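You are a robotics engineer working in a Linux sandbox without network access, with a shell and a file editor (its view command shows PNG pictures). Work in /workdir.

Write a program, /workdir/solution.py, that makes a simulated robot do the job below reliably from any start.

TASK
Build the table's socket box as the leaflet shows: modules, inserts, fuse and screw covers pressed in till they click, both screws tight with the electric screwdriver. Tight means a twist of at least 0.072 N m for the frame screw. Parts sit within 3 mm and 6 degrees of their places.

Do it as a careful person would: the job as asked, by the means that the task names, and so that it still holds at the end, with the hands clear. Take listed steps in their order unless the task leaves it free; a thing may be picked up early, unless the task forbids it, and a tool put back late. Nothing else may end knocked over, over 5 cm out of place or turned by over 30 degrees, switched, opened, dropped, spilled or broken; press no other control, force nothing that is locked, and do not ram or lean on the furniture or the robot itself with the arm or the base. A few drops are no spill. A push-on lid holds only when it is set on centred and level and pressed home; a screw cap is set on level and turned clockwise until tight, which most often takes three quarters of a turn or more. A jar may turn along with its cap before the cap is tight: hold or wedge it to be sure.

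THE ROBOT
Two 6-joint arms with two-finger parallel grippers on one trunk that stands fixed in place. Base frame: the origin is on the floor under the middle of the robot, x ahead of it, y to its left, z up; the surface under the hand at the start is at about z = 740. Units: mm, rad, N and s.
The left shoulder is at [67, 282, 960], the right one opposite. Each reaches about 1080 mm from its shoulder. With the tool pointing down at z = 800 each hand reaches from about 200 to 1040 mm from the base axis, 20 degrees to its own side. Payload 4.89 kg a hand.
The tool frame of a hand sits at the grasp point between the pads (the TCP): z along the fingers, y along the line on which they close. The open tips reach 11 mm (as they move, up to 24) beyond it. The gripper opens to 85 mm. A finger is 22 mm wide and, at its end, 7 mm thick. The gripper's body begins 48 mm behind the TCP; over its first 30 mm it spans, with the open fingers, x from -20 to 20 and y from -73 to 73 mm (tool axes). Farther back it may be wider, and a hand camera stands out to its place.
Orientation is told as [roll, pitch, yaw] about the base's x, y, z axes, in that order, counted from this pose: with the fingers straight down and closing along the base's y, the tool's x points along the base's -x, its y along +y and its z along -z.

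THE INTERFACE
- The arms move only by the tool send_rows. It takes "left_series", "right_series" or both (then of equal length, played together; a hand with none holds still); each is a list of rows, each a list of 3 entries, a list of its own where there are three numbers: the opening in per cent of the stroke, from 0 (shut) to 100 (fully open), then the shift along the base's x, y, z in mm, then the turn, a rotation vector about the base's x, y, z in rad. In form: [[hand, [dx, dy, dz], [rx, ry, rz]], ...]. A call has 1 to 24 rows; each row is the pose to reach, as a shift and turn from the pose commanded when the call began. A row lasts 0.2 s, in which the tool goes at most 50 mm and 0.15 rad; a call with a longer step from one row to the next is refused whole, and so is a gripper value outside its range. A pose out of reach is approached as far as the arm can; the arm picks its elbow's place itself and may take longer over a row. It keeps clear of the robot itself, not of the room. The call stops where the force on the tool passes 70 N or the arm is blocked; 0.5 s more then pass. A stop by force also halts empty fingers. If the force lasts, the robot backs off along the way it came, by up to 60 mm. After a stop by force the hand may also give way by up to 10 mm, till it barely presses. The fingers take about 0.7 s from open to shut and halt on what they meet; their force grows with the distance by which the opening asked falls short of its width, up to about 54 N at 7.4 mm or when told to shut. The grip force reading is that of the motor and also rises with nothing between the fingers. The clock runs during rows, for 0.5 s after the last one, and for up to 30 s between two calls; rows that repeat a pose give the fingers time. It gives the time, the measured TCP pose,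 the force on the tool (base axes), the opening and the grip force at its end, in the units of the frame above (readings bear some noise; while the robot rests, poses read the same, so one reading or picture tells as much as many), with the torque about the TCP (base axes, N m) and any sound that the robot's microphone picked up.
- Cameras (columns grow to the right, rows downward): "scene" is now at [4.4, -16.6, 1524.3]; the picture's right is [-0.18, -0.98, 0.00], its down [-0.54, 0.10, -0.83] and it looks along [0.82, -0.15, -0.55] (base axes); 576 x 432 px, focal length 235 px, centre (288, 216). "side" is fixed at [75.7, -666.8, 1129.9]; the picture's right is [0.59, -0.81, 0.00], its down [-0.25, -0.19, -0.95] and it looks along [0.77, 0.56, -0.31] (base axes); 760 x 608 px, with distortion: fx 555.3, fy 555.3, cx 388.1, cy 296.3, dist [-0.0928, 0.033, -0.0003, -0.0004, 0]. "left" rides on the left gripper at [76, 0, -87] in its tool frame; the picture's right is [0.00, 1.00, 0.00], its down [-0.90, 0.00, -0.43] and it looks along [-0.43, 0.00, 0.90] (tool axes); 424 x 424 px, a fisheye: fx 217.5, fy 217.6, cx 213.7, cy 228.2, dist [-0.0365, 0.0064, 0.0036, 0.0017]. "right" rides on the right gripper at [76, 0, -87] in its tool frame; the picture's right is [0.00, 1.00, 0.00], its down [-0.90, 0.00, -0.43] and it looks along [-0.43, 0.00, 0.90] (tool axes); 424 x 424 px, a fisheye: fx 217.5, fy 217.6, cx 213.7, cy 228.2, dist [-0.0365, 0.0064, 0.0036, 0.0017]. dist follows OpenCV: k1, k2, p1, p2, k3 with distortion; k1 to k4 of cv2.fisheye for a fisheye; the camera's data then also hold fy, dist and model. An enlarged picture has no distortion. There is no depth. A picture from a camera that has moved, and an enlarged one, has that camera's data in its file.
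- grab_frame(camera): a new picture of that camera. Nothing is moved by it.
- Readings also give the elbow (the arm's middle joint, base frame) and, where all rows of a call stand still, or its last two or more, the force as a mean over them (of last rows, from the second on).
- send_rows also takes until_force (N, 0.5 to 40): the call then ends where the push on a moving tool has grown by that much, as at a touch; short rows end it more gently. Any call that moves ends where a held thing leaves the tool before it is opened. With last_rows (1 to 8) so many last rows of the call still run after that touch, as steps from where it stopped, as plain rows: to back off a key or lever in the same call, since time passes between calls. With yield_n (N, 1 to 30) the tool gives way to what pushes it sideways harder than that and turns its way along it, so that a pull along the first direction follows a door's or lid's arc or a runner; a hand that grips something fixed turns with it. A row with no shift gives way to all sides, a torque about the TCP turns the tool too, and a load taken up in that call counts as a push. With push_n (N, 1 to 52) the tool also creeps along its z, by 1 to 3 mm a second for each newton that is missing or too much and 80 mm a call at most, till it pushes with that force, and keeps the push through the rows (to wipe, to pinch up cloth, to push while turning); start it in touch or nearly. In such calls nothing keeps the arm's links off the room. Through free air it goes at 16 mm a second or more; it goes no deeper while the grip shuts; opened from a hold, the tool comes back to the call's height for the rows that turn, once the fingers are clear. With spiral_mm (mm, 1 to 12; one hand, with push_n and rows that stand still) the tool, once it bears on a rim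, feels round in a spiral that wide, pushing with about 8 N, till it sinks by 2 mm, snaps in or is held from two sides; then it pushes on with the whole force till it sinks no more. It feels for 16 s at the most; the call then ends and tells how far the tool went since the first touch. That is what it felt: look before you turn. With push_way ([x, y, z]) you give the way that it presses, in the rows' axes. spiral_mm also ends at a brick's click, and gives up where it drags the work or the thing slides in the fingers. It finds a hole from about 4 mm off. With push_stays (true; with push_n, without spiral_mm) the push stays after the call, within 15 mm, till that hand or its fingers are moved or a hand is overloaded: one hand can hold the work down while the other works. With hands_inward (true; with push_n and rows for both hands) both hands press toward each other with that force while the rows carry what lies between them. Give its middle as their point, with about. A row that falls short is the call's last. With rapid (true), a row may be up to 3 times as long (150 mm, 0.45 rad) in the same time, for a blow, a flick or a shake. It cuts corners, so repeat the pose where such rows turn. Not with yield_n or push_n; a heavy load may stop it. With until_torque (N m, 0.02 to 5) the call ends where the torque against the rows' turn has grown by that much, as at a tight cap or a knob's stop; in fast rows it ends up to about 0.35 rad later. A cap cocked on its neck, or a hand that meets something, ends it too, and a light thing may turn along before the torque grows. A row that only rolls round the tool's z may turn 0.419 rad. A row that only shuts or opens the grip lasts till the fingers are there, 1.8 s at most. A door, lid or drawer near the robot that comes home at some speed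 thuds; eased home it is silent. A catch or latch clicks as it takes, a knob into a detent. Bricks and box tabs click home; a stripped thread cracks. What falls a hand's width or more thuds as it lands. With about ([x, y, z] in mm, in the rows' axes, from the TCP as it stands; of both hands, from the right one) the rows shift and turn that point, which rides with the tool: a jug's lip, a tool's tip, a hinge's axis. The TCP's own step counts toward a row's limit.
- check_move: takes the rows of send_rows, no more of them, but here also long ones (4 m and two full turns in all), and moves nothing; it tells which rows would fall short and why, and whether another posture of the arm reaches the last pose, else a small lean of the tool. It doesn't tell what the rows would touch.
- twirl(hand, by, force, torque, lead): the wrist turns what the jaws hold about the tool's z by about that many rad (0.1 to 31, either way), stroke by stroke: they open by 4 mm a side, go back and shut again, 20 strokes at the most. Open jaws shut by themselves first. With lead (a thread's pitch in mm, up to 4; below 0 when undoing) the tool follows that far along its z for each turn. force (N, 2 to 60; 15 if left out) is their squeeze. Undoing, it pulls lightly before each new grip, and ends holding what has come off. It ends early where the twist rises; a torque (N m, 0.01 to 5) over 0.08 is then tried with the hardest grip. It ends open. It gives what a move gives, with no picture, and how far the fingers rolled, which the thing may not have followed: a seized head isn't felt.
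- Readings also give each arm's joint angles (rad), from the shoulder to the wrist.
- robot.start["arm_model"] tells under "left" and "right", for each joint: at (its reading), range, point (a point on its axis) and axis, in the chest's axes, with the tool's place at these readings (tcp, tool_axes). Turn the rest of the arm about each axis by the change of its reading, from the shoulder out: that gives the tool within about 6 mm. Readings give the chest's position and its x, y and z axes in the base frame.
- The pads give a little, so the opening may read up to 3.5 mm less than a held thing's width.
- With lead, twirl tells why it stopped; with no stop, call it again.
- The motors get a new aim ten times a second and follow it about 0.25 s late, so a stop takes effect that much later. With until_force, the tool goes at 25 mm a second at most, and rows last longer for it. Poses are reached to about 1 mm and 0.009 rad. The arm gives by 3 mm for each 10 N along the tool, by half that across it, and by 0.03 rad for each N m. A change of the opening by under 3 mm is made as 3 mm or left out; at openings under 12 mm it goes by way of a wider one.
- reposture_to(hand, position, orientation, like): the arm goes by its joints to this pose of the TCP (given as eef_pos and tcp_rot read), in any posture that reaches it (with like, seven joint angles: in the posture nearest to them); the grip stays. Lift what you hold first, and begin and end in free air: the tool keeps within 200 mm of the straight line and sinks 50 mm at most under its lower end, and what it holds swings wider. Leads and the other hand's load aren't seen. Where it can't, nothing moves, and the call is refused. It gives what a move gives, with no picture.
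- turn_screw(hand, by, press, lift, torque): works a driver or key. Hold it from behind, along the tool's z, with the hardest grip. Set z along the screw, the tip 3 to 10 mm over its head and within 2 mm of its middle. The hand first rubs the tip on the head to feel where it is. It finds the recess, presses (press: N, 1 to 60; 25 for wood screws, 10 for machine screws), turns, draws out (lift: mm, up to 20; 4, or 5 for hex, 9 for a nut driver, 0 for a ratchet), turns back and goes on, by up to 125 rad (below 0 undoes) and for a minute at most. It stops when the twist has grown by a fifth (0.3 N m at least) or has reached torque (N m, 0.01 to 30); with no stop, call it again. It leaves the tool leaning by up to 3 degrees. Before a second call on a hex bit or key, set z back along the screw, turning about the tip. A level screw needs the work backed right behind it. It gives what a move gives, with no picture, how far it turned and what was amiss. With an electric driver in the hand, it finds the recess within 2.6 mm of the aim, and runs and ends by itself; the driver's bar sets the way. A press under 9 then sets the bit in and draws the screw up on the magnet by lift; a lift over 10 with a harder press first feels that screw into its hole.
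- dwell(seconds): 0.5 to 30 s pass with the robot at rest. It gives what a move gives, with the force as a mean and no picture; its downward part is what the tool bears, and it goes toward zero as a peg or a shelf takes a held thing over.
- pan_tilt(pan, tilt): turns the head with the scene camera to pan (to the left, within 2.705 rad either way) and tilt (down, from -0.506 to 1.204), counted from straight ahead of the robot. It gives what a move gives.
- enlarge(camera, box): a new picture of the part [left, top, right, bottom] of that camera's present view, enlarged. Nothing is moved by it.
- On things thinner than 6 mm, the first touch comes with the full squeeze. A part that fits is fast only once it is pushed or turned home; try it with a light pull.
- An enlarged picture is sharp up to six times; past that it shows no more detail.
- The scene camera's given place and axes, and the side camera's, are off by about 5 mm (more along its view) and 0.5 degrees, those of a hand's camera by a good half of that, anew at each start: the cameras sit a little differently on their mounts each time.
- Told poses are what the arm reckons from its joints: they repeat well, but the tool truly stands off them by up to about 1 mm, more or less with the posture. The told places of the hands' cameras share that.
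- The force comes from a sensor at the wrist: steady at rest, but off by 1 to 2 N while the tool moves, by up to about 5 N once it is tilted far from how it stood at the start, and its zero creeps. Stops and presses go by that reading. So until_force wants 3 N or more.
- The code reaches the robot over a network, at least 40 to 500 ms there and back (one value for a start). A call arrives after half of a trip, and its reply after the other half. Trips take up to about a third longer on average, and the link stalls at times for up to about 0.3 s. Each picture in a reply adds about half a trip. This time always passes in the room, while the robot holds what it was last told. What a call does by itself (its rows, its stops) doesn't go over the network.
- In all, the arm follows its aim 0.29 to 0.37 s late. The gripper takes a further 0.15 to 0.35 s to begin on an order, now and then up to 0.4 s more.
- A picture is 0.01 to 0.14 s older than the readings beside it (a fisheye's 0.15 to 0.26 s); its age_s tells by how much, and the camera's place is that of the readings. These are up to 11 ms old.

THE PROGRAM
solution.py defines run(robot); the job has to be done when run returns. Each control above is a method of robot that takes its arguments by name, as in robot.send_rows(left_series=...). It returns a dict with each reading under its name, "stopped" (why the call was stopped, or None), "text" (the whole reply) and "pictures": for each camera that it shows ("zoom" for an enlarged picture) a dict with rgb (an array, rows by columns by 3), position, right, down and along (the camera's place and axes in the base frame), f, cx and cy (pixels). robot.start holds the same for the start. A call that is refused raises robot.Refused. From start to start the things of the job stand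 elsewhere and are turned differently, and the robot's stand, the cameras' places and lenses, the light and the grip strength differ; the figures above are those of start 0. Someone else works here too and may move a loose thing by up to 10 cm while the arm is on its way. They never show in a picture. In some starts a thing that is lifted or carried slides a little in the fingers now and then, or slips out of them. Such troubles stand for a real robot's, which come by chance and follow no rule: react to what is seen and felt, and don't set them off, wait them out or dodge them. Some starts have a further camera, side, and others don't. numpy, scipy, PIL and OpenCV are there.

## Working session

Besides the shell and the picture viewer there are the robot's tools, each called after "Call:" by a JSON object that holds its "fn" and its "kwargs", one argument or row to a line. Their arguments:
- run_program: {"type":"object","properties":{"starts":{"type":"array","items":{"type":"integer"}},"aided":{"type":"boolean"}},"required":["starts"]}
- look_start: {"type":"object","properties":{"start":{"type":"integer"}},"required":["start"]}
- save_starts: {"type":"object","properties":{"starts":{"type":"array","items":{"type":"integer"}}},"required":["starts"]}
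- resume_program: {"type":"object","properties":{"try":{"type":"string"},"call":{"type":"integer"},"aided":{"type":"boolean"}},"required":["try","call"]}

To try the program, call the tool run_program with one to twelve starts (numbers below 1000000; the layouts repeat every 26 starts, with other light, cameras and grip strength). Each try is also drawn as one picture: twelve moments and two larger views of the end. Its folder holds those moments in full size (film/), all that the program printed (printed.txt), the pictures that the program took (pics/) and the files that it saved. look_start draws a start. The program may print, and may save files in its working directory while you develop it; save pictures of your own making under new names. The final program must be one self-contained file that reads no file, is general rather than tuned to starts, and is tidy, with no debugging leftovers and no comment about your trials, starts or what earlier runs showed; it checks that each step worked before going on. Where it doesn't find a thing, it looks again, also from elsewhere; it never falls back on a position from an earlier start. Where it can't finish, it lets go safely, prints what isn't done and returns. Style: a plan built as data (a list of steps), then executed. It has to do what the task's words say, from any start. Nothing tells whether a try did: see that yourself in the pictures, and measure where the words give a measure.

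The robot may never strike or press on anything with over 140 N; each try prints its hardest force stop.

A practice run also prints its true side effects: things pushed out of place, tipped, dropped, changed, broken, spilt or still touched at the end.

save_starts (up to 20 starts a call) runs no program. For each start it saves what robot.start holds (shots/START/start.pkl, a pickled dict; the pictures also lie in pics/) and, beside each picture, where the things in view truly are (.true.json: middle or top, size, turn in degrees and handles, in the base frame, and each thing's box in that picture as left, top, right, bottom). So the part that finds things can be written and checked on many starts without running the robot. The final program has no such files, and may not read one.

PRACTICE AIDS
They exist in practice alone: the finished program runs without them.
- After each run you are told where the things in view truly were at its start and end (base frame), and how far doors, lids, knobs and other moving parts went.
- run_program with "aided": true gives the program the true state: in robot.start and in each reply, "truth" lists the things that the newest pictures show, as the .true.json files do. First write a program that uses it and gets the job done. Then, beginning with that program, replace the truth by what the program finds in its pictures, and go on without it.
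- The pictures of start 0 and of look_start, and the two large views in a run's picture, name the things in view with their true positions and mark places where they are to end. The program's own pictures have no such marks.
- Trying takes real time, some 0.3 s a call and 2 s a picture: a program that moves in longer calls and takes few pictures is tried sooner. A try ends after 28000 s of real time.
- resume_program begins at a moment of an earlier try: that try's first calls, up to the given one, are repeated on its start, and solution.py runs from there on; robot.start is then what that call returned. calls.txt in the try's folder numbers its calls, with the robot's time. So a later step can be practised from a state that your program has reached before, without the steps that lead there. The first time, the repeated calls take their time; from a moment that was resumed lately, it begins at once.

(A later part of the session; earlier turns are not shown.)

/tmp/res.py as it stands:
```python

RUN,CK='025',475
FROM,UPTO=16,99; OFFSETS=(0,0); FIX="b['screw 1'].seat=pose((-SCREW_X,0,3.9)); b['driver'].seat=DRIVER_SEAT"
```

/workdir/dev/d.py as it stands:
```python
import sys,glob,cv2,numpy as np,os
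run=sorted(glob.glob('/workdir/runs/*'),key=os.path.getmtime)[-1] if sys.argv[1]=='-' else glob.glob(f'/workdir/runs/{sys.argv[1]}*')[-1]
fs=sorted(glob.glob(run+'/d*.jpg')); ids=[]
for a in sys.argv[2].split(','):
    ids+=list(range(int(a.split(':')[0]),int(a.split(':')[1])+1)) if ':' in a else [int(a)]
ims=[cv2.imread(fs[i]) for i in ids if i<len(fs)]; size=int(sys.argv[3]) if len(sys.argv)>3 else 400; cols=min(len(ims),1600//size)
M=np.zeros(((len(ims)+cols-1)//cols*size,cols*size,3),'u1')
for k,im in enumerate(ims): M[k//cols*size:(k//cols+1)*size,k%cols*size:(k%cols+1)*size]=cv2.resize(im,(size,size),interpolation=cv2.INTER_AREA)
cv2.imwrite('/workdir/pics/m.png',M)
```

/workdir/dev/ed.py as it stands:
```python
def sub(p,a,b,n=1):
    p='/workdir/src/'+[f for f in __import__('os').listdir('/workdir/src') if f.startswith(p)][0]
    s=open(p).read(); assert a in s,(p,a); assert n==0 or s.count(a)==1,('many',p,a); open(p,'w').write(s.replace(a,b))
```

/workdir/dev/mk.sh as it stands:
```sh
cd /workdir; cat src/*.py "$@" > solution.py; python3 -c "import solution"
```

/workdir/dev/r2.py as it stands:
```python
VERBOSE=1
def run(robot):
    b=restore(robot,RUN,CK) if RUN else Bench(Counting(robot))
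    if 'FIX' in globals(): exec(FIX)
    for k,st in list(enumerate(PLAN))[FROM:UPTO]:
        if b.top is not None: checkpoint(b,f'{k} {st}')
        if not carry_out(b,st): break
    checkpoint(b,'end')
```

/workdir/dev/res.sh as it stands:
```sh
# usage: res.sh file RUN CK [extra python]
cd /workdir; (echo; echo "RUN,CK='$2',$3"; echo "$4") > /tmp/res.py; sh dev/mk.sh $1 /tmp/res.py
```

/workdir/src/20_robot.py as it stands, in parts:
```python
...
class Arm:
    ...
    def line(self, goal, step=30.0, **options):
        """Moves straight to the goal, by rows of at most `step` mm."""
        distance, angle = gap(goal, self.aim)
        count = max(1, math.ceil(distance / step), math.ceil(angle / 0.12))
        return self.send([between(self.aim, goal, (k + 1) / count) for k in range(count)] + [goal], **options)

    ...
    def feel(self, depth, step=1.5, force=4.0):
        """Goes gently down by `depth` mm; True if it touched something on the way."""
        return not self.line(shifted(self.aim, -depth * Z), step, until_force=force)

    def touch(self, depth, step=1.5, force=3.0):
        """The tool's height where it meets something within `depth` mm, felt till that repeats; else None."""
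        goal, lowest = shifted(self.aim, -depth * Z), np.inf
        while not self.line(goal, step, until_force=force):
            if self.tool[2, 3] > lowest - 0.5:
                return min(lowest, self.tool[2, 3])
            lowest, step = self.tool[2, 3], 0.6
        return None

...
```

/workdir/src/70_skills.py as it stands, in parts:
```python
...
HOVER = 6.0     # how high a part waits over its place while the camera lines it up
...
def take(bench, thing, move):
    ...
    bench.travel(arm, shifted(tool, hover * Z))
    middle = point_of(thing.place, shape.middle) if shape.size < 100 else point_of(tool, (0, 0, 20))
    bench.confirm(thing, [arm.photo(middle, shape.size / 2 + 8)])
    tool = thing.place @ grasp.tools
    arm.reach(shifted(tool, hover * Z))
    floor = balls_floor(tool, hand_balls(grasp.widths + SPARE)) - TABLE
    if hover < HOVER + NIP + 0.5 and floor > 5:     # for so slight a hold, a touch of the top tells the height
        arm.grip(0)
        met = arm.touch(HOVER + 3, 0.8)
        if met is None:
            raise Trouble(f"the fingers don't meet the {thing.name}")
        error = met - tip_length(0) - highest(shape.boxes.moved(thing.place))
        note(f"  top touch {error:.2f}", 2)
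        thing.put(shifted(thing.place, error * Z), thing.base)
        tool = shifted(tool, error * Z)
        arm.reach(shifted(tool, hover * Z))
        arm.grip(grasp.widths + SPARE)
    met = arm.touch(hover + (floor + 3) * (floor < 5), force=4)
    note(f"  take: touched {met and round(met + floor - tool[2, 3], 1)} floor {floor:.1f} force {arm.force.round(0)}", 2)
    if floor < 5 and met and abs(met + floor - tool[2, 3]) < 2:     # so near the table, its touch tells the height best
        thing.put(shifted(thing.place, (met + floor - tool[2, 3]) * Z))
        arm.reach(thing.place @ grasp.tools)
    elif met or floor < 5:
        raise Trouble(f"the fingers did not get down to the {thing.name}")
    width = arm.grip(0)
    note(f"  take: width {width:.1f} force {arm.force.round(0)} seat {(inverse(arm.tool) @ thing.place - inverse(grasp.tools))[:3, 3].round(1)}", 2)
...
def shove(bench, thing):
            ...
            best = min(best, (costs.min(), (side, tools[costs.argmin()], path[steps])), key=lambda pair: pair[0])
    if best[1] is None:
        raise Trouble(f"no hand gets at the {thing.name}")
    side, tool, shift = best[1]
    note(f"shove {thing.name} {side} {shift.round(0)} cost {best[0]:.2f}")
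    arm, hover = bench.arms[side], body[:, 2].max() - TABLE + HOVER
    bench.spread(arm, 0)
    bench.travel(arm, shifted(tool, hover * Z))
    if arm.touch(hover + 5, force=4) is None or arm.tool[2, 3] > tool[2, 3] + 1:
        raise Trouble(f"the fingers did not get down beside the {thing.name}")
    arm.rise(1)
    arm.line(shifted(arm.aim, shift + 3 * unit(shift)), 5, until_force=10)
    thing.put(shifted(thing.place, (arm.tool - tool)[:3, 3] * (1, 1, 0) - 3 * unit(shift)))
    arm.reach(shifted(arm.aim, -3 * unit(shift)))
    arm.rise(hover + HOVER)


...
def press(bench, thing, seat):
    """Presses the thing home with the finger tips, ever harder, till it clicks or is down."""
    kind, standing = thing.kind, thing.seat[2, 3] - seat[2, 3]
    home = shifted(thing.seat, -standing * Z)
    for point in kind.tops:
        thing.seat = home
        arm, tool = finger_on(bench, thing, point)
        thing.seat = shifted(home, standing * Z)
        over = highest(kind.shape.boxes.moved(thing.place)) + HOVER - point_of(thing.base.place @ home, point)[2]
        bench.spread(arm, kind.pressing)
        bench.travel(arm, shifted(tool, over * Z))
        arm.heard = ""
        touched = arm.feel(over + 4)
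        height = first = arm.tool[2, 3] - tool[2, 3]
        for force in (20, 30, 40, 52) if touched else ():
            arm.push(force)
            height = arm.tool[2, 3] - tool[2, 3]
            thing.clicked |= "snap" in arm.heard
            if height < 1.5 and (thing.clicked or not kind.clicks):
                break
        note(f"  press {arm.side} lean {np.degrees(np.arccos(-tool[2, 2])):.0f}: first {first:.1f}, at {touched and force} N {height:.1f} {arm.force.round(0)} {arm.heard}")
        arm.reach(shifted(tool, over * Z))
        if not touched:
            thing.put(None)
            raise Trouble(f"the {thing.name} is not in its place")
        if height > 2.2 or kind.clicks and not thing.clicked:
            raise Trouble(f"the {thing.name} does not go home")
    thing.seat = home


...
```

```bash
cd /workdir && cut -c1-200 runs/036_start6/trace.txt | grep -v "103[45]\.[0-9]\| 10[45][0-9]\.[0-9 ]\]" | tail -40; python3 dev/d.py 036 0:6 400
```

```text
      l n19 d[  -0.6 -296.2    7.1] at [789.8 -73.  841.9] err [ 0.08  0.14 -0.1 ] [-1.  1.  3.] F[ 1. -0. -0.] w17.2   
      l n4 d[ 21.1 -19.9 -22. ] at [810.7 -93.  820.4] err [-0.11  0.02  0.43] [ 2.  1. -3.] F[ 1.  1. -1.] w17.2 {'until_force': 9}  
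  #0 inspect screw 2 0.61 [0.7 0.7 0.1] 
shove screw 2 right [29. -8.  0.] cost -2.86
      l n20 d[-291.2  450.7  192.6] at [ 519.3  358.1 1012.7] err [-0.34  0.42  0.1 ] [1. 2. 2.] F[ 1.  0. -1.] w17.2   
      r n15 d[ 376.6  382.  -219.1] at [837.  -68.  830.5] err [ 0.31 -0.04 -0.48] [-2.  1.  1.] F[-0.  1. -1.] w0.0   
      r n5 d[  1.6   1.7 -49.5] at [838.1 -65.9 781.4] err [-0.28  0.35  0.04] [-0. -1.  4.] F[-0.  1. -1.] w0.0 {'until_force': 9}  
      r n15 d[  0.    0.  -20.3] at [838.2 -66.  763.7] err [-0.13  0.19  2.61] [-0. -2.  4.] F[-1.  0.  3.] w0.0 {'until_force': 4}  
      r n4 d[ 0.  0. 30.] at [838.2 -66.1 790.8] err [ 0.  -0.1 -2.9] [ 0.  0. -1.] F[-1.  1. -1.] w0.0   
      r n2 d[0.  0.1 2.9] at [838.3 -65.9 793.7] err [0.1 0.1 0. ] [ 0.  0. -1.] F[-1.  1. -1.] w0.0   
      r n1 d[0. 0. 0.] at [838.3 -65.9 793.7] err [0.05 0.05 0.  ] [ 0.  0. -1.] F[-0.  1. -1.] w85.1   
      r n6 d[-1.000e-01  2.082e+02 -1.000e-01] at [ 769.8 -311.3 1035. ] err [-0.2  0.7  0. ] [-2.  4. -4.] F[-0.  0. -1.] w85.1   
      l n5 d[130.   0.  -0.] at [ 900.5  104.6 1035. ] err [0.5 0.6 0. ] [-7.  0. -4.] F[ 1.  0. -1.] w85.1   
      l n20 d[ -77.1 -520.3 -173.9] at [ 8.227e+02 -2.000e-01  8.606e+02] err [-0.19  0.1  -0.47] [1. 1. 4.] F[ 1.  1. -1.] w85.1   
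      l n3 d[-12.  -80.9 -26.9] at [810.8 -81.6 834.2] err [-0.1  -0.43  0.16] [ 3. -0. -0.] F[ 1. -0. -1.] w85.1   
      l n2 d[ -1.8 -12.  -14.1] at [808.8 -93.2 820.1] err [-0.31  0.06  0.13] [1. 3. 5.] F[ 1.  0. -1.] w85.1 {'until_force': 9}  
  #1 inspect screw 2 0.59 [2.2 1.9 0. ] 
shove screw 2 right [35. 61.  0.] cost -2.54
      l n20 d[-302.2  470.3  200.5] at [ 506.3  376.7 1020.7] err [-0.55 -0.38  0.23] [ 4. -4.  2.] F[ 1.  0. -1.] w85.1   
      r n14 d[ 376.2  352.4 -215.3] at [835.8 -98.6 835. ] err [-0.38 -1.07  0.36] [0. 0. 2.] F[-2.  0. -0.] w0.0   
      r n4 d[  8.2   7.8 -53.4] at [844.6 -89.6 781.7] err [0.31 0.33 0.42] [-1.  3.  6.] F[-1.  1. -1.] w0.0 {'until_force': 9}  
      r n15 d[  0.    0.  -20.2] at [844.4 -89.5 763.6] err [0.06 0.38 2.45] [-1.  2.  5.] F[-1.  0. -0.] w0.0 {'until_force': 4} stopped in row 15 (right hand): the force on the tool changed by as mu
      r n6 d[-0.1 -0.4 -2.4] at [844.3 -89.5 763.6] err [-0.04  0.38  2.45] [-1.  2.  5.] F[-1.  0. -0.] w0.0 {'until_force': 4} stopped in row 5 (right hand): the force on the tool changed by as much
      r n2 d[0. 0. 1.] at [845.1 -89.6 764.5] err [ 0.8 -0.1 -0.1] [-0. -0. -0.] F[-1.  1. -1.] w0.0   
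      r n16 d[36.5 63.2  0. ] at [881.3 -26.1 764.2] err [ 0.1   0.23 -0.35] [-0. -0. -0.] F[-1.  1. -1.] w0.0 {'until_force': 10}  
      r n2 d[-1.5 -2.6  0. ] at [880.  -29.2 763.8] err [ 0.27 -0.35 -0.63] [-0. -0. -0.] F[-1.  1. -1.] w0.0   
      r n4 d[ 0.   0.  21.2] at [880.4 -28.9 785.8] err [0.6  0.04 0.33] [-0. -0. -0.] F[-1.  1. -1.] w0.0   
      r n8 d[  3.4 -48.3  44.5] at [883.6 -77.3 829.6] err [ 0.32 -0.02 -0.4 ] [-3.  1. -2.] F[-1.  0. -1.] w0.0   
      r n3 d[ 26.6   4.3 -25.7] at [909.5 -72.7 804.3] err [-0.47  0.27  0.08] [-2. -0. -7.] F[-2.  0. -1.] w0.0 {'until_force': 9}  
  #2 inspect screw 2 0.57 [ 1.4 -3.6 -0.1] 
screw 2: r w9 -6>-6 c4.1 via [734.  -8.] z0
      r n1 d[0. 0. 0.] at [909.5 -72.8 804.4] err [-0.39  0.12  0.17] [-1. -0. -6.] F[-2.  0. -1.] w16.8   
      r n20 d[-40.6  37.3  25.7] at [869.  -35.6 830.2] err [-0.26 -0.    0.2 ] [ 7. -0. -5.] F[-1. -0. -1.] w16.8   
      r n3 d[ 0.5  8.1 -6.5] at [870.2 -27.5 823.6] err [0.44 0.05 0.08] [ 4. -0. -0.] F[-1.  0. -1.] w16.8   
      r n3 d[ 19.5   9.5 -42.7] at [888.8 -18.  780.7] err [-0.5   0.08 -0.14] [ 5.  1. -5.] F[-2.  0. -1.] w16.8 {'until_force': 9}  
  #3 confirm screw 2 0.64 [-0.7 -0.7 -0.2]
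      r n2 d[-0.7 -0.6 -0.2] at [888.9 -18.7 780.6] err [ 0.39 -0.08 -0.05] [-0. -2.  5.] F[-1.  1. -1.] w16.8   
      r n14 d[  0.   0. -18.] at [888.9 -18.6 764.9] err [0.33 0.04 2.28] [-0. -2.  4.] F[-1.  0.  2.] w16.8 {'until_force': 4}  
  take: touched None floor 1.0 force [-1.  0.  2.]
ck 539 end
```

View /workdir/pics/m.png

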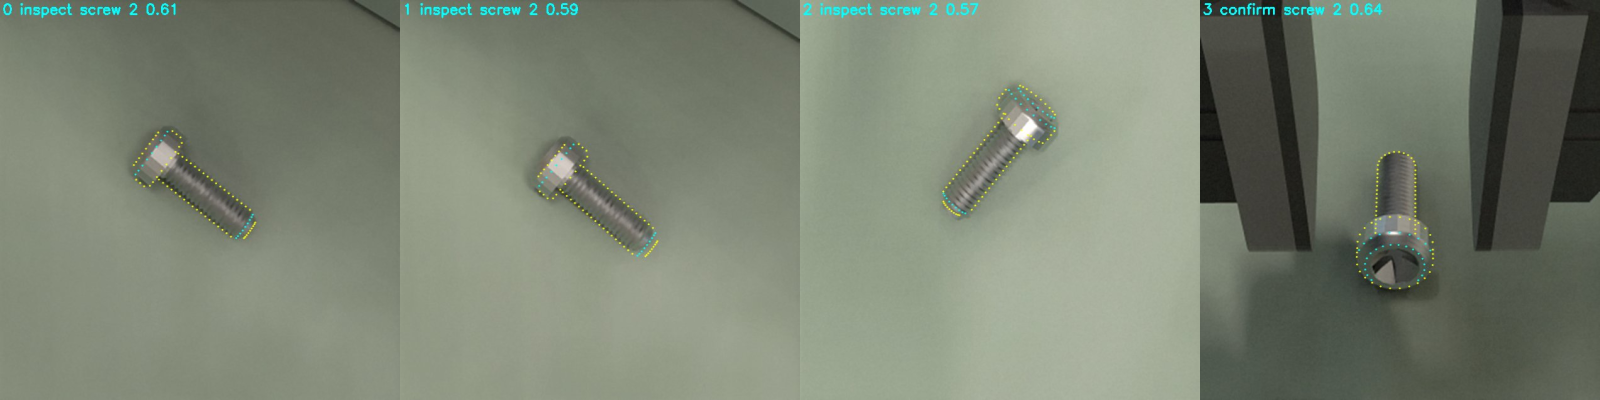

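```bash
cd /workdir && cat > /tmp/e.py <<'EOF'
exec(open('/workdir/dev/ed.py').read())
sub('20', '''        while not self.line(goal, step, until_force=force):
''', '''        while not self.line(goal, step, until_force=force) or self.tool[2, 3] > goal[2, 3] + 2.5:
''')
sub('70', "arm.touch(hover + (floor + 3) * (floor < 5), force=4)", "arm.touch(hover + (floor + 6) * (floor < 5), force=4)")
sub('70', "arm.touch(hover + 5, force=4)", "arm.touch(hover + 8, force=4)")
sub('70', "met = arm.touch(HOVER + 3, 0.8)", "met = arm.touch(HOVER + 5, 0.8)")
sub('70', "touched = arm.feel(over + 4)", "touched = arm.feel(over + 6)")
EOF
python3 /tmp/e.py && sh dev/res.sh dev/r2.py 025 475 "FROM,UPTO=16,99; OFFSETS=(0,0); FIX=\"b['screw 1'].seat=pose((-SCREW_X,0,3.9)); b['driver'].seat=DRIVER_SEAT\""
```

```text
(no output)
```

Call:
{"fn": "resume_program", "kwargs": {
  "try": "runs/025_start6",
  "call": 475,
  "aided": true
}}

```text
start 6: the program ran to its end; ended at 1318 s after 194 calls; force stops 1, the hardest at 70 N; side effects: none; picture: runs/037_start6/film.png
truly, at the start (base frame, mm): socket box housing middle [796.0, 59.0, 760.0], turned -94.0 degrees; power inlet middle [922.0, -59.0, 753.0], turned 177.0 degrees; cable grommet middle [709.0, -197.0, 753.0], turned -30.0 degrees; trim frame middle [710.0, 50.0, 745.0], turned -90.0 degrees; switch module middle [854.0, 348.0, 763.0], turned -163.0 degrees; mains module middle [669.0, 453.0, 762.0], turned 22.0 degrees; mains module middle [919.0, 504.0, 762.0], turned -17.0 degrees; charger module middle [888.0, 236.0, 762.0], turned 167.0 degrees; grey jack carrier middle [756.0, 309.0, 762.0], turned 27.0 degrees; beige jack carrier middle [751.0, 417.0, 762.0], turned -163.0 degrees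; blue network insert middle [657.0, -360.0, 747.0], turned 164.0 degrees; yellow network insert middle [653.0, 29.0, 747.0], turned 171.0 degrees; purple video insert middle [746.0, -362.0, 747.0], turned 128.0 degrees; green audio insert middle [909.0, -5.0, 747.0], turned -148.0 degrees; fuse carrier middle [729.0, -267.0, 746.0], turned 6.0 degrees; frame screw middle [655.0, -110.0, 744.0], turned -58.0 degrees
truly, at the end (base frame, mm): socket box housing middle [792.0, 60.0, 760.0], turned -94.0 degrees; power inlet middle [805.0, 232.0, 767.0], turned 86.0 degrees; cable grommet middle [780.0, -114.0, 767.0], turned -94.0 degrees; trim frame middle [792.0, 59.0, 785.0], turned -94.0 degrees; switch module middle [801.0, 182.0, 771.0], turned -94.0 degrees; mains module middle [798.0, 133.0, 770.0], turned -94.0 degrees; mains module middle [794.0, 84.0, 770.0], turned -94.0 degrees; charger module middle [791.0, 35.0, 770.0], turned 86.0 degrees; grey jack carrier middle [787.0, -14.0, 770.0], turned -94.0 degrees; beige jack carrier middle [784.0, -63.0, 770.0], turned 86.0 degrees; blue network insert middle [788.0, -3.0, 782.0], turned -94.0 degrees; yellow network insert middle [787.0, -24.0, 782.0], turned 86.0 degrees; purple video insert middle [784.0, -52.0, 782.0], turned -93.0 degrees; green audio insert middle [783.0, -73.0, 782.0], turned -94.0 degrees; fuse carrier middle [800.0, 171.0, 784.0], turned -169.0 degrees; frame screw middle [803.0, 214.0, 785.0], turned 0.0 degrees
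shove screw 2 right [29. -8.  0.] cost -2.86
  #1 inspect screw 2 0.30 [-3.8  7.9 -0. ] 
screw 2: r w9 -9>-9 c3.9 via [686. -72.] z0
  #4 held 0.50 [-0.1  0.  -0.1] -0.0 
screw 2: r w9 51>-30 c2.1
  in: touched True sunk 0.4 of 5.0 force [-2. -0.  0.] 
  push {}: sunk 0.3 moved [ 0.  -0.1  0. ]  
  push {'spiral_mm': 3}: sunk 7.2 moved [ 2.2  0.1 -6.5]  it sank and bears again, or i 
driver: r w42 30>30 c0.9
  tighten nudge 0 depth 9.0 height -0.9  [-3.8  2.   6.5]
  tighten nudge 2.5 depth 2.3 height 0.7 heard: click [-1.3  0.5  9. ]
  tighten nudge 0 depth 1.7 height 2.6  [-0.8  0.8  8.3]
  tighten nudge 2.5 depth 6.6 height 0.7 heard: click [-0.3  1.   8. ]
  #24 held 0.93 [-2.9 -0.1  3. ] -0.3 
  in: touched True sunk 11.1 of 67.0 force [-1.  2. -4.] 
  push {}: sunk 23.5 moved [  0.2   0.  -12.4]  
  push {'spiral_mm': 3}: sunk 64.8 moved [ -2.   -0.2 -41.4]  
cover 1: r w15 30>30 c1.2
fit in the cover 1: the fingers missed the cover 1
cover 1: r w15 30>30 c1.2
fit in the cover 1: the fingers missed the cover 1
```

```bash
cd /workdir && cut -c1-190 runs/037_start6/trace.txt | grep -v "103[45]\.[0-9]\| 10[45][0-9]\.[0-9 ]\]" | sed -n '/51>-30/,$p' | grep -v "^      . n\(20\|1[0-9]\) d.*w[0-9.]*   $" | head -150; python3 dev/d.py 037 6:22 400
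```

```text
screw 2: r w9 51>-30 c2.1
      r n7 d[ 16.9 -46.1  22.4] at [685.4 -51.1 826.9] err [-0.12  0.44  0.24] [-1. -3.  2.] F[ 1.  2. -2.] w16.8   
      r n3 d[  0.   -0.1 -47.7] at [684.7 -51.4 779. ] err [-0.82  0.14  0.05] [-1. -1.  2.] F[ 1.  1. -1.] w16.8 {'until_force': 9}  
  #6 confirm screw 2 0.58 [-0.4 -0.1  0.3]
      r n2 d[-0.2 -0.   0.2] at [684.7 -51.4 779.1] err [-0.45  0.16 -0.09] [ 0. -1.  2.] F[ 1.  1. -1.] w16.8   
      r n16 d[  0.    0.  -21.4] at [685.2 -51.1 763.6] err [0.12 0.43 5.78] [-2.  0.  3.] F[1. 1. 0.] w16.8 {'until_force': 4} stopped in row 14 (right hand): the force on the tool changed 
      r n11 d[-0.1 -0.4 -5.8] at [685.3 -51.1 763.6] err [0.22 0.43 5.78] [-4.  0. -5.] F[ 1.  1. -1.] w16.8 {'until_force': 4} stopped in row 5 (right hand): the force on the tool changed b
  take: touched -0.2 floor 1.0 force [ 1.  1. -1.]
      r n2 d[-0.1 -0.5  1. ] at [685.  -52.2 764.5] err [-0.15 -0.64 -0.1 ] [-2. -0. -5.] F[ 1.  2. -1.] w16.8   
      r n1 d[0. 0. 0.] at [684.8 -52.2 764.8] err [-0.28 -0.32  0.25] [4. 0. 7.] F[1. 2. 0.] w8.9   
  take: width 8.9 force [1. 2. 0.] seat [-0.5 -0.3 -0.3]
      r n3 d[ 0.  0. 10.] at [684.9 -52.1 774.5] err [-0.08 -0.11 -0.13] [3. 1. 3.] F[ 0.  2. -2.] w8.9   
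      r n3 d[  8.4  -4.5 -13.7] at [ 794.5 -109.   830.7] err [-0.2  -0.07 -0.27] [1. 0. 0.] F[-1. -0. -0.] w8.9 {'until_force': 9}  
  #7 held 0.68 [-0.1 -0.2 -0.1] -0.0 
  #8 confirm housing 0.62 [ 1.   0.4 -0.1]
  base 0.35 [-2.6 -0.1  0.2]
  line up [ 0.32 -0.22 -0.82] 0.012
      r n2 d[ 0.4 -0.3 -1.1] at [ 795.2 -109.1  829.8] err [0.18 0.11 0.01] [ 3. -1. -2.] F[-2. -0.  0.] w8.9   
      r n9 d[  0.   0. -11.] at [ 795.6 -109.2  823.4] err [ 0.55 -0.01  4.61] [ 3. -1. -1.] F[-2. -0.  0.] w8.9 {'until_force': 4.0} stopped in row 8 (right hand): the force on the tool cha
  in: touched True sunk 0.4 of 5.0 force [-2. -0.  0.] 
      r n5 d[0. 0. 0.] at [ 795.6 -109.3  823.4] err [ 0.  -0.1  0. ] [ 4.  0. -1.] F[-1. -0.  8.] w8.9 {'push_n': 8, 'push_way': [0, 0, -1]}  
  push {}: sunk 0.3 moved [ 0.  -0.1  0. ]  
      r n5 d[0. 0. 0.] at [ 797.8 -109.2  816.9] err [ 2.2  0.1 -6.5] [-22. -10.   3.] F[-2. -0.  1.] w8.9 {'push_n': 8, 'push_way': [0, 0, -1], 'spiral_mm': 3} stopped in row 5 (right hand)
  push {'spiral_mm': 3}: sunk 7.2 moved [ 2.2  0.1 -6.5]  it sank and bears again, or i 
      r n1 d[0. 0. 0.] at [ 797.8 -109.3  816.8] err [ 0.  -0.1 -0.1] [ 0. -0.  0.] F[-2. -1.  0.] w17.5   
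      r n4 d[ 0.   0.  23.9] at [ 797.9 -109.4  841.1] err [ 0.1  -0.15  0.33] [1. 1. 1.] F[-2. -0. -1.] w17.5   
ck 534 17 tighten the screw 1
driver: r w42 30>30 c0.9
      r n1 d[0. 0. 0.] at [ 797.8 -109.4  841. ] err [-0.03 -0.1   0.12] [-0. -0. -0.] F[-2. -0. -1.] w50.5   
      r n1 d[-0.   0.1 -0.1] at [ 914.5 -246.4  996.6] err [ 0.03 -0.34  0.27] [-1.  4. -2.] F[-0.  2. -2.] w50.5   
  #9 confirm driver 0.81 [ 3.3 -0.9 -0.2]
      r n2 d[ 0.1  0.4 -0.4] at [ 914.5 -245.3  995.7] err [-0.11  0.39 -0.28] [-3.  2.  0.] F[-0.  2. -2.] w50.5   
      r n20 d[  0.    0.  -29.8] at [ 914.4 -245.4  966.1] err [-0.19  0.23 -0.01] [-2.  1.  0.] F[-0.  2. -2.] w50.5 {'until_force': 4}  
      r n11 d[  0.   -0.  -14.9] at [ 914.5 -245.7  951.3] err [-0.09 -0.07  0.1 ] [-2.  1.  0.] F[-0.  1. -2.] w50.5 {'until_force': 4}  
  take: touched None floor 187.5 force [-0.  1. -2.]
      r n1 d[0. 0. 0.] at [ 914.4 -245.8  951.4] err [-0.18 -0.16  0.18] [-2.  1.  0.] F[-1.  1. -2.] w41.9   
  take: width 41.9 force [-1.  1. -2.] seat [ 0.2 -0.8  0.3]
  #10 held 0.96 [-0.2 -0.4 -0.1] -0.0 true-est [  1.   -0.2 -15.3] tilt 0/0
  #11 confirm housing 0.89 [-3.   0.2 -0.2]
  base 0.00 [0. 0. 0.]
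  line up [-2.95 -0.72  0.17] 0.008
      r n2 d[-3.7  0.7 -0.3] at [ 794.6  211.9 1011. ] err [ 0.28 -0.18 -0.16] [-1.  4. -2.] F[-1.  1. -5.] w41.9   
  #12 held 0.96 [-0.2 -0.1 -0.1] -0.0 true-est [  4.7   0.9 -15.3] tilt 0/0
  #13 confirm housing 0.85 [0.  0.2 0.3]
  base 0.00 [0. 0. 0.]
  line up [1.18 0.6  0.43] 0.007
      r n2 d[0.1 0.5 0.3] at [ 794.8  213.1 1010.9] err [ 0.37  0.59 -0.49] [-0. -3.  3.] F[-1.  1. -5.] w41.9   
      r n20 d[  0.    0.  -15.7] at [793.7 212.7 996.3] err [-0.79  0.09  0.64] [-4.  4.  2.] F[-2.  1. -3.] w41.9 {'until_force': 3.0}  
      r n4 d[ 0.1 -0.  -2.5] at [793.5 212.3 996.4] err [-0.99 -0.31  3.09] [1. 5. 2.] F[-2.  2. -4.] w41.9 {'until_force': 3.0} stopped in row 4 (right hand): the force on the tool changed 
      r n7 d[ 1.   0.3 -3.1] at [793.4 212.2 996.4] err [-1.09 -0.41  3.09] [2. 3. 3.] F[-2.  2. -4.] w41.9 {'until_force': 3.0} stopped in row 5 (right hand): the force on the tool changed 
      r n8 d[0. 0. 0.] at [793.3 213.2 996.3] err [-0.1  1.  -0.1] [18. -8.  0.] F[-2.  3.  7.] w41.9 {'push_n': 12, 'push_way': [0, 0, -1]}  
      r n8 d[0. 0. 0.] at [794.1 214.1 995.9] err [ 0.8  0.9 -0.4] [ 11. -24.   0.] F[1. 5. 9.] w41.9 {'push_n': 12, 'push_way': [0, 0, -1]}  
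      r n8 d[0. 0. 0.] at [793.2 209.7 996.1] err [-0.9 -4.4  0.2] [-53.  19.  -4.] F[-3. -2. 10.] w41.9 {'push_n': 12, 'push_way': [0, 0, -1]}  
      r n8 d[0. 0. 0.] at [792.6 212.5 996.3] err [-0.6  2.8  0.2] [37.  9.  3.] F[-2.  2.  8.] w41.9 {'push_n': 12, 'push_way': [0, 0, -1]}  
      r n8 d[0. 0. 0.] at [795.2 213.5 995.7] err [ 2.6  1.  -0.6] [ 13. -34.  -0.] F[2. 4. 9.] w41.9 {'push_n': 12, 'push_way': [0, 0, -1]}  
      r n8 d[0. 0. 0.] at [792.2 212.5 996.1] err [-3.  -1.   0.4] [-19.  42.   1.] F[-4.  2.  6.] w41.9 {'push_n': 12, 'push_way': [0, 0, -1]}  
  tighten nudge 0 depth 9.0 height -0.9  [-3.8  2.   6.5]
      r n3 d[ 2.3  0.1 15.2] at [ 795.3  212.  1003. ] err [ 0.81 -0.61 -8.31] [-7.  8. -2.] F[-4.  2. -6.] w41.9   
      r n2 d[-0.8  0.6  8.3] at [ 795.7  212.9 1011.7] err [1.21 0.29 0.39] [ -7. -19.  -4.] F[-1.  1. -6.] w41.9   
      r n2 d[ 1.7  0.4 -0.1] at [ 797.   213.  1011.8] err [ 0.15 -0.17  0.41] [ 1. -8. -2.] F[-1.  1. -6.] w41.9   
  #14 held 0.97 [-0.  -0.  -0.3] -0.0 true-est [  0.5  -0.4 -16.4] tilt 0/1
  #15 confirm housing 0.91 [ 0.3 -0.   0. ]
  base 0.00 [0. 0. 0.]
  line up [-1.74  0.05 -0.96] 0.009
      r n2 d[-0.4  0.5 -0.6] at [ 796.5  213.7 1010.8] err [-0.02  0.1  -0.09] [ 3. -6.  2.] F[-1.  2. -5.] w41.9   
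  #16 held 0.96 [-0.1  0.1 -0. ] -0.0 true-est [  1.1  -1.1 -15.4] tilt 0/1
  #17 confirm housing 0.88 [-0.   0.1 -0. ]
  base 0.00 [0. 0. 0.]
  line up [-0.98 -0.39 -0.21] 0.007
      r n2 d[-0.1  0.5 -0.2] at [ 796.5  213.7 1011. ] err [ 0.09 -0.45  0.37] [ 4. -4.  3.] F[-1.  2. -5.] w41.9   
      r n20 d[  0.    0.  -15.7] at [ 796.7  213.6 1002. ] err [ 0.28 -0.46  6.95] [ 1. -8.  2.] F[-1.  1. -4.] w41.9 {'until_force': 3.0} stopped in row 15 (right hand): the force on the to
      r n17 d[-0.3  0.5 -9.3] at [ 797.4  214.  1002.3] err [ 0.98 -0.06  9.59] [-1. -5.  2.] F[-0.  1. -4.] w41.9 {'until_force': 3.0} stopped in row 4 (right hand): the force on the tool c
      r n8 d[0. 0. 0.] at [ 796.4  214.1 1000.1] err [-1.   0.1 -2.2] [-1. -4.  1.] F[-1.  1.  8.] w41.9 {'push_n': 12, 'push_way': [0, 0, -1]}  
      r n8 d[0. 0. 0.] at [796.5 214.5 996.8] err [ 0.1  0.4 -3.3] [-1. -1.  4.] F[0. 2. 7.] w41.9 {'push_n': 12, 'push_way': [0, 0, -1]}  
      r n8 d[0. 0. 0.] at [796.6 214.2 996.8] err [ 0.1 -0.3  0. ] [2. 0. 4.] F[-1.  0.  9.] w41.9 {'push_n': 12, 'push_way': [0, 0, -1]}  ['heard: click']
  tighten nudge 2.5 depth 2.3 height 0.7 heard: click [-1.3  0.5  9. ]
      r n3 d[-0.2 -0.1 13.9] at [797.  215.  997.1] err [  0.58   0.94 -13.61] [-5. -3.  7.] F[  0.   0. -13.] w41.9   
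      r n3 d[-0.6 -0.9 13.6] at [ 795.5  213.3 1015.2] err [-0.92 -0.76  4.49] [  8.  10. -17.] F[-1.  2. -6.] w41.9   
      r n2 d[ 0.9  0.8 -4.5] at [ 796.8  214.5 1010.8] err [0.38 0.44 0.09] [-2.  5.  1.] F[-1.  1. -5.] w41.9   
ck 576 18 tighten the screw 2
  #18 held 0.96 [-0.   0.1 -0. ] -0.0 
  #19 confirm housing 0.78 [-1.5  0.1  0.2]
  base 0.00 [0. 0. 0.]
  line up [0.46 0.68 0.4 ] 0.014
      r n2 d[-0.2 -0.7 -0. ] at [ 776.9  -96.7 1011.7] err [-0.16 -0.43 -0.18] [-6.  5. -5.] F[-1.  2. -6.] w41.9   
      r n20 d[  0.    0.  -15.7] at [ 777.2  -97.1 1004.2] err [ 0.18 -0.72  8.02] [-5.  4. -3.] F[-1.  2. -5.] w41.9 {'until_force': 3.0} stopped in row 14 (right hand): the force on the to
      r n19 d[ -0.2   0.7 -10.4] at [ 776.9  -97.1 1004.2] err [-0.12 -0.72 10.37] [-5.  2. -2.] F[-0.  2. -5.] w41.9 {'until_force': 3.0} stopped in row 4 (right hand): the force on the too
      r n8 d[0. 0. 0.] at [ 777.7  -97.3 1001.8] err [ 0.8 -0.2 -2.4] [  7. -26.   0.] F[ 1.  0. 10.] w41.9 {'push_n': 12, 'push_way': [0, 0, -1]}  
      r n8 d[0. 0. 0.] at [ 776.7  -96.6 1000.2] err [-1.   0.7 -1.6] [-3. 23.  0.] F[-2.  1.  8.] w41.9 {'push_n': 12, 'push_way': [0, 0, -1]}  
      r n8 d[0. 0. 0.] at [ 776.9  -96.8 1000.2] err [ 0.2 -0.2  0. ] [-3. -2. -1.] F[-2.  1. 10.] w41.9 {'push_n': 12, 'push_way': [0, 0, -1]}  
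      r n8 d[0. 0. 0.] at [ 776.9  -97.  1000.1] err [ 0.  -0.2 -0.1] [ 3. -3.  1.] F[-1.  1. 10.] w41.9 {'push_n': 12, 'push_way': [0, 0, -1]}  
      r n8 d[0. 0. 0.] at [ 777.   -97.  1000.1] err [0.1 0.  0. ] [-2. -0. -1.] F[-0.  1.  9.] w41.9 {'push_n': 12, 'push_way': [0, 0, -1]}  
      r n8 d[0. 0. 0.] at [ 777.1  -97.3 1000. ] err [ 0.1 -0.3 -0.1] [2. 0. 1.] F[-1.  1.  8.] w41.9 {'push_n': 12, 'push_way': [0, 0, -1]}  
  tighten nudge 0 depth 1.7 height 2.6  [-0.8  0.8  8.3]
      r n3 d[-0.1  0.9 11.8] at [ 777.3  -95.9 1003.1] err [ 0.28  0.48 -8.73] [ 3.  4. -2.] F[-1.  2. -6.] w41.9   
      r n2 d[-0.3 -0.5  8.7] at [ 776.5  -96.3 1011.9] err [-0.52  0.08  0.07] [-6.  4.  7.] F[-1.  2. -6.] w41.9   
      r n2 d[2.8 0.1 0. ] at [ 779.8  -96.5 1012. ] err [ 0.24 -0.25  0.12] [ 1. -2. -4.] F[-1.  1. -6.] w41.9   
  #20 held 0.91 [ 0.1 -0.1  0.1] 0.0 
  #21 confirm housing 0.79 [ 0.1  0.  -0.5]
  base 0.00 [0. 0. 0.]
  line up [-1.97 -0.04 -1.04] 0.002
      r n2 d[-2.  -0.5 -1. ] at [ 777.4  -96.5 1011.1] err [-0.21  0.36  0.15] [-2.  1.  1.] F[-1.  2. -6.] w41.9   
  #22 held 0.93 [ 0.2 -0.4  0.1] 0.1 
  #23 confirm housing 0.78 [0.  0.2 0.3]
  base 0.00 [0. 0. 0.]
  line up [ 1.01 -0.39 -0.24] 0.007
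      r n2 d[ 0.5 -0.7 -0.1] at [ 778.   -97.6 1010.9] err [-0.09 -0.17  0.06] [-1.  2.  3.] F[-0.  2. -6.] w41.9   
      r n20 d[  0.    0.  -15.7] at [778.3 -97.2 998.1] err [0.23 0.26 2.9 ] [ 3. -6.  2.] F[-1.  1. -4.] w41.9 {'until_force': 3.0} stopped in row 20 (right hand): the force on the tool cha
      r n10 d[-0.2 -0.3 -5.2] at [778.8 -97.1 998.2] err [0.73 0.36 5.35] [ 3. -4.  2.] F[ 0.  1. -5.] w41.9 {'until_force': 3.0} stopped in row 5 (right hand): the force on the tool changed
      r n8 d[0. 0. 0.] at [778.  -96.9 997. ] err [-0.8  0.2 -1.2] [-2. -9. 16.] F[-0.  1.  8.] w41.9 {'push_n': 12, 'push_way': [0, 0, -1]}  ['heard: click']
  tighten nudge 2.5 depth 6.6 height 0.7 heard: click [-0.3  1.   8. ]
      r n3 d[ 0.1 -0.6 13.9] at [778.1 -97.  998.7] err [  0.03   0.46 -12.15] [  8.  24. -12.] F[ -1.   4. -14.] w41.9   
      r n3 d[-0.  -0.5 12.2] at [ 778.6  -99.1 1014.7] err [ 0.53 -1.64  3.85] [-8. -4. -2.] F[-1.  1. -6.] w41.9   
      r n2 d[-0.5  1.6 -3.8] at [ 778.   -96.9 1010.7] err [-0.07  0.56 -0.15] [-0. -4. -3.] F[-0.  1. -6.] w41.9   
ck 603 19 put in the driver
  #24 held 0.93 [-2.9 -0.1  3. ] -0.3 
  #25 confirm stand 0.82 [ 1.3 -0.2 -0.7]
  line up [ 1.38 -0.44  3.58] 0.005
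      r n2 d[1.5 0.  3.4] at [ 915.5 -246.7 1026.6] err [-0.38 -0.22  0.31] [-5. -1. -2.] F[-0.  2. -5.] w41.9   
  #26 held 0.92 [-0.4 -0.1  0.1] -0.0 
  #27 confirm stand 0.80 [ 0.  -0.1  0.1]
  line up [0.38 0.95 0.11] 0.004
      r n2 d[ 0.3 -0.1  0.4] at [ 915.5 -246.7 1026.7] err [-0.56 -0.06 -0.03] [-4. -1.  0.] F[-0.  2. -5.] w41.9   
      r n20 d[  0.    0.  -29.8] at [ 915.6 -246.1 1009.6] err [-0.35  0.55 12.67] [-3.  1.  0.] F[-1.  2. -4.] w41.9 {'until_force': 4.0} stopped in row 15 (right hand): the force on the to
  in: touched True sunk 11.1 of 67.0 force [-1.  2. -4.] 
      r n5 d[0. 0. 0.] at [ 915.8 -246.1  997.2] err [  0.2   0.  -12.4] [ 2.  0. -1.] F[-1.  2. -5.] w41.9 {'push_n': 8, 'push_way': [0, 0, -1]}  
  push {}: sunk 23.5 moved [  0.2   0.  -12.4]  
      r n5 d[0. 0. 0.] at [ 913.8 -246.3  955.8] err [ -2.   -0.2 -41.4] [ -1. -13. -15.] F[1. 2. 1.] w41.9 {'push_n': 8, 'push_way': [0, 0, -1], 'spiral_mm': 3}  
  push {'spiral_mm': 3}: sunk 64.8 moved [ -2.   -0.2 -41.4]  
      r n1 d[0. 0. 0.] at [ 914.  -246.4  955.9] err [ 0.2 -0.1  0.1] [1. 2. 1.] F[ 0.  2. -2.] w50.5   
      r n6 d[ 0.   0.  46.7] at [ 913.2 -246.3  997.7] err [-0.7   0.05 -4.82] [ 0. 10. 17.] F[ 0.  2. -3.] w50.5   
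      r n2 d[ 0.7 -0.   4.8] at [ 914.  -246.2 1002.8] err [0.1  0.15 0.28] [0. 1. 0.] F[ 0.  2. -2.] w50.5   
ck 616 20 fit in the cover 1
      r n9 d[-226.6 -100.5 -168.1] at [ 687.4 -346.7  834.8] err [0.03 0.06 0.21] [ 1.  1. -2.] F[ 0.  1. -1.] w50.5   
      r n3 d[ 65.2   5.5 -22.3] at [ 752.4 -341.2  812.7] err [-0.2   0.01  0.36] [-0.  3. -6.] F[-1.  1. -1.] w50.5 {'until_force': 9}  
  #28 inspect cover 1 0.98 [ 0.6 -0.1 -0.2] 
cover 1: r w15 30>30 c1.2
      r n1 d[0. 0. 0.] at [ 752.4 -341.3  812.9] err [-0.15 -0.09  0.47] [0. 3. 5.] F[-1.  1. -2.] w23.1   
      r n3 d[  0.2  -0.1 -42. ] at [ 817.5 -379.   788.3] err [-0.3  -0.07  0.35] [3. 1. 3.] F[-1.  0. -0.] w23.1 {'until_force': 9}  
  #29 confirm cover 1 0.98 [-1.1  0.6 -0.2]
      r n2 d[-1.1  0.6 -0.3] at [ 816.4 -379.   787.3] err [-0.29 -0.62 -0.45] [3. 1. 5.] F[-1. -0.  0.] w23.1   
      r n10 d[  0.    0.  -12.7] at [ 816.6 -378.2  774.9] err [-0.04  0.29 -0.09] [2. 1. 4.] F[-1.  0. -0.] w23.1 {'until_force': 4}  
  take: touched None floor 8.7 force [-1.  0. -0.]
      r n1 d[0. 0. 0.] at [ 816.8 -378.5  776.6] err [ 0.17 -0.06  1.62] [2. 1. 3.] F[-0. -0.  3.] w0.0  stopped in row 1 (right hand): the force on the tool passed its limit at 70 N (the re
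  take: width 0.0 force [-0. -0.  3.] seat [-0.7  0.   1.4]
      r n1 d[0. 0. 0.] at [ 816.9 -378.8  776.3] err [ 0.1 -0.3 -0.3] [-2. -1. -1.] F[-1. -1.  2.] w23.1   
      r n4 d[ 0.  0. 30.] at [ 816.6 -377.5  805.6] err [-0.25  1.15 -0.85] [ 1.  1. -0.] F[-1.  0. -1.] w22.8   
      r n1 d[0. 0. 0.] at [ 816.6 -377.5  805.5] err [-0.17  0.77 -0.67] [ 1.  0. -0.] F[-1. -0. -1.] w85.1   
      l n6 d[ 1.000e-01 -2.079e+02  0.000e+00] at [ 769.9  103.7 1035. ] err [-0.1 -0.3  0. ] [-2.  3. -5.] F[ 1.  1. -1.] w85.1   
      r n3 d[ 41.2   7.8 -39.1] at [ 880.6 -369.9  812.5] err [ 0.13 -0.17  0.16] [ 3.  3. -1.] F[-1.  0. -0.] w85.1 {'until_force': 9}  
```

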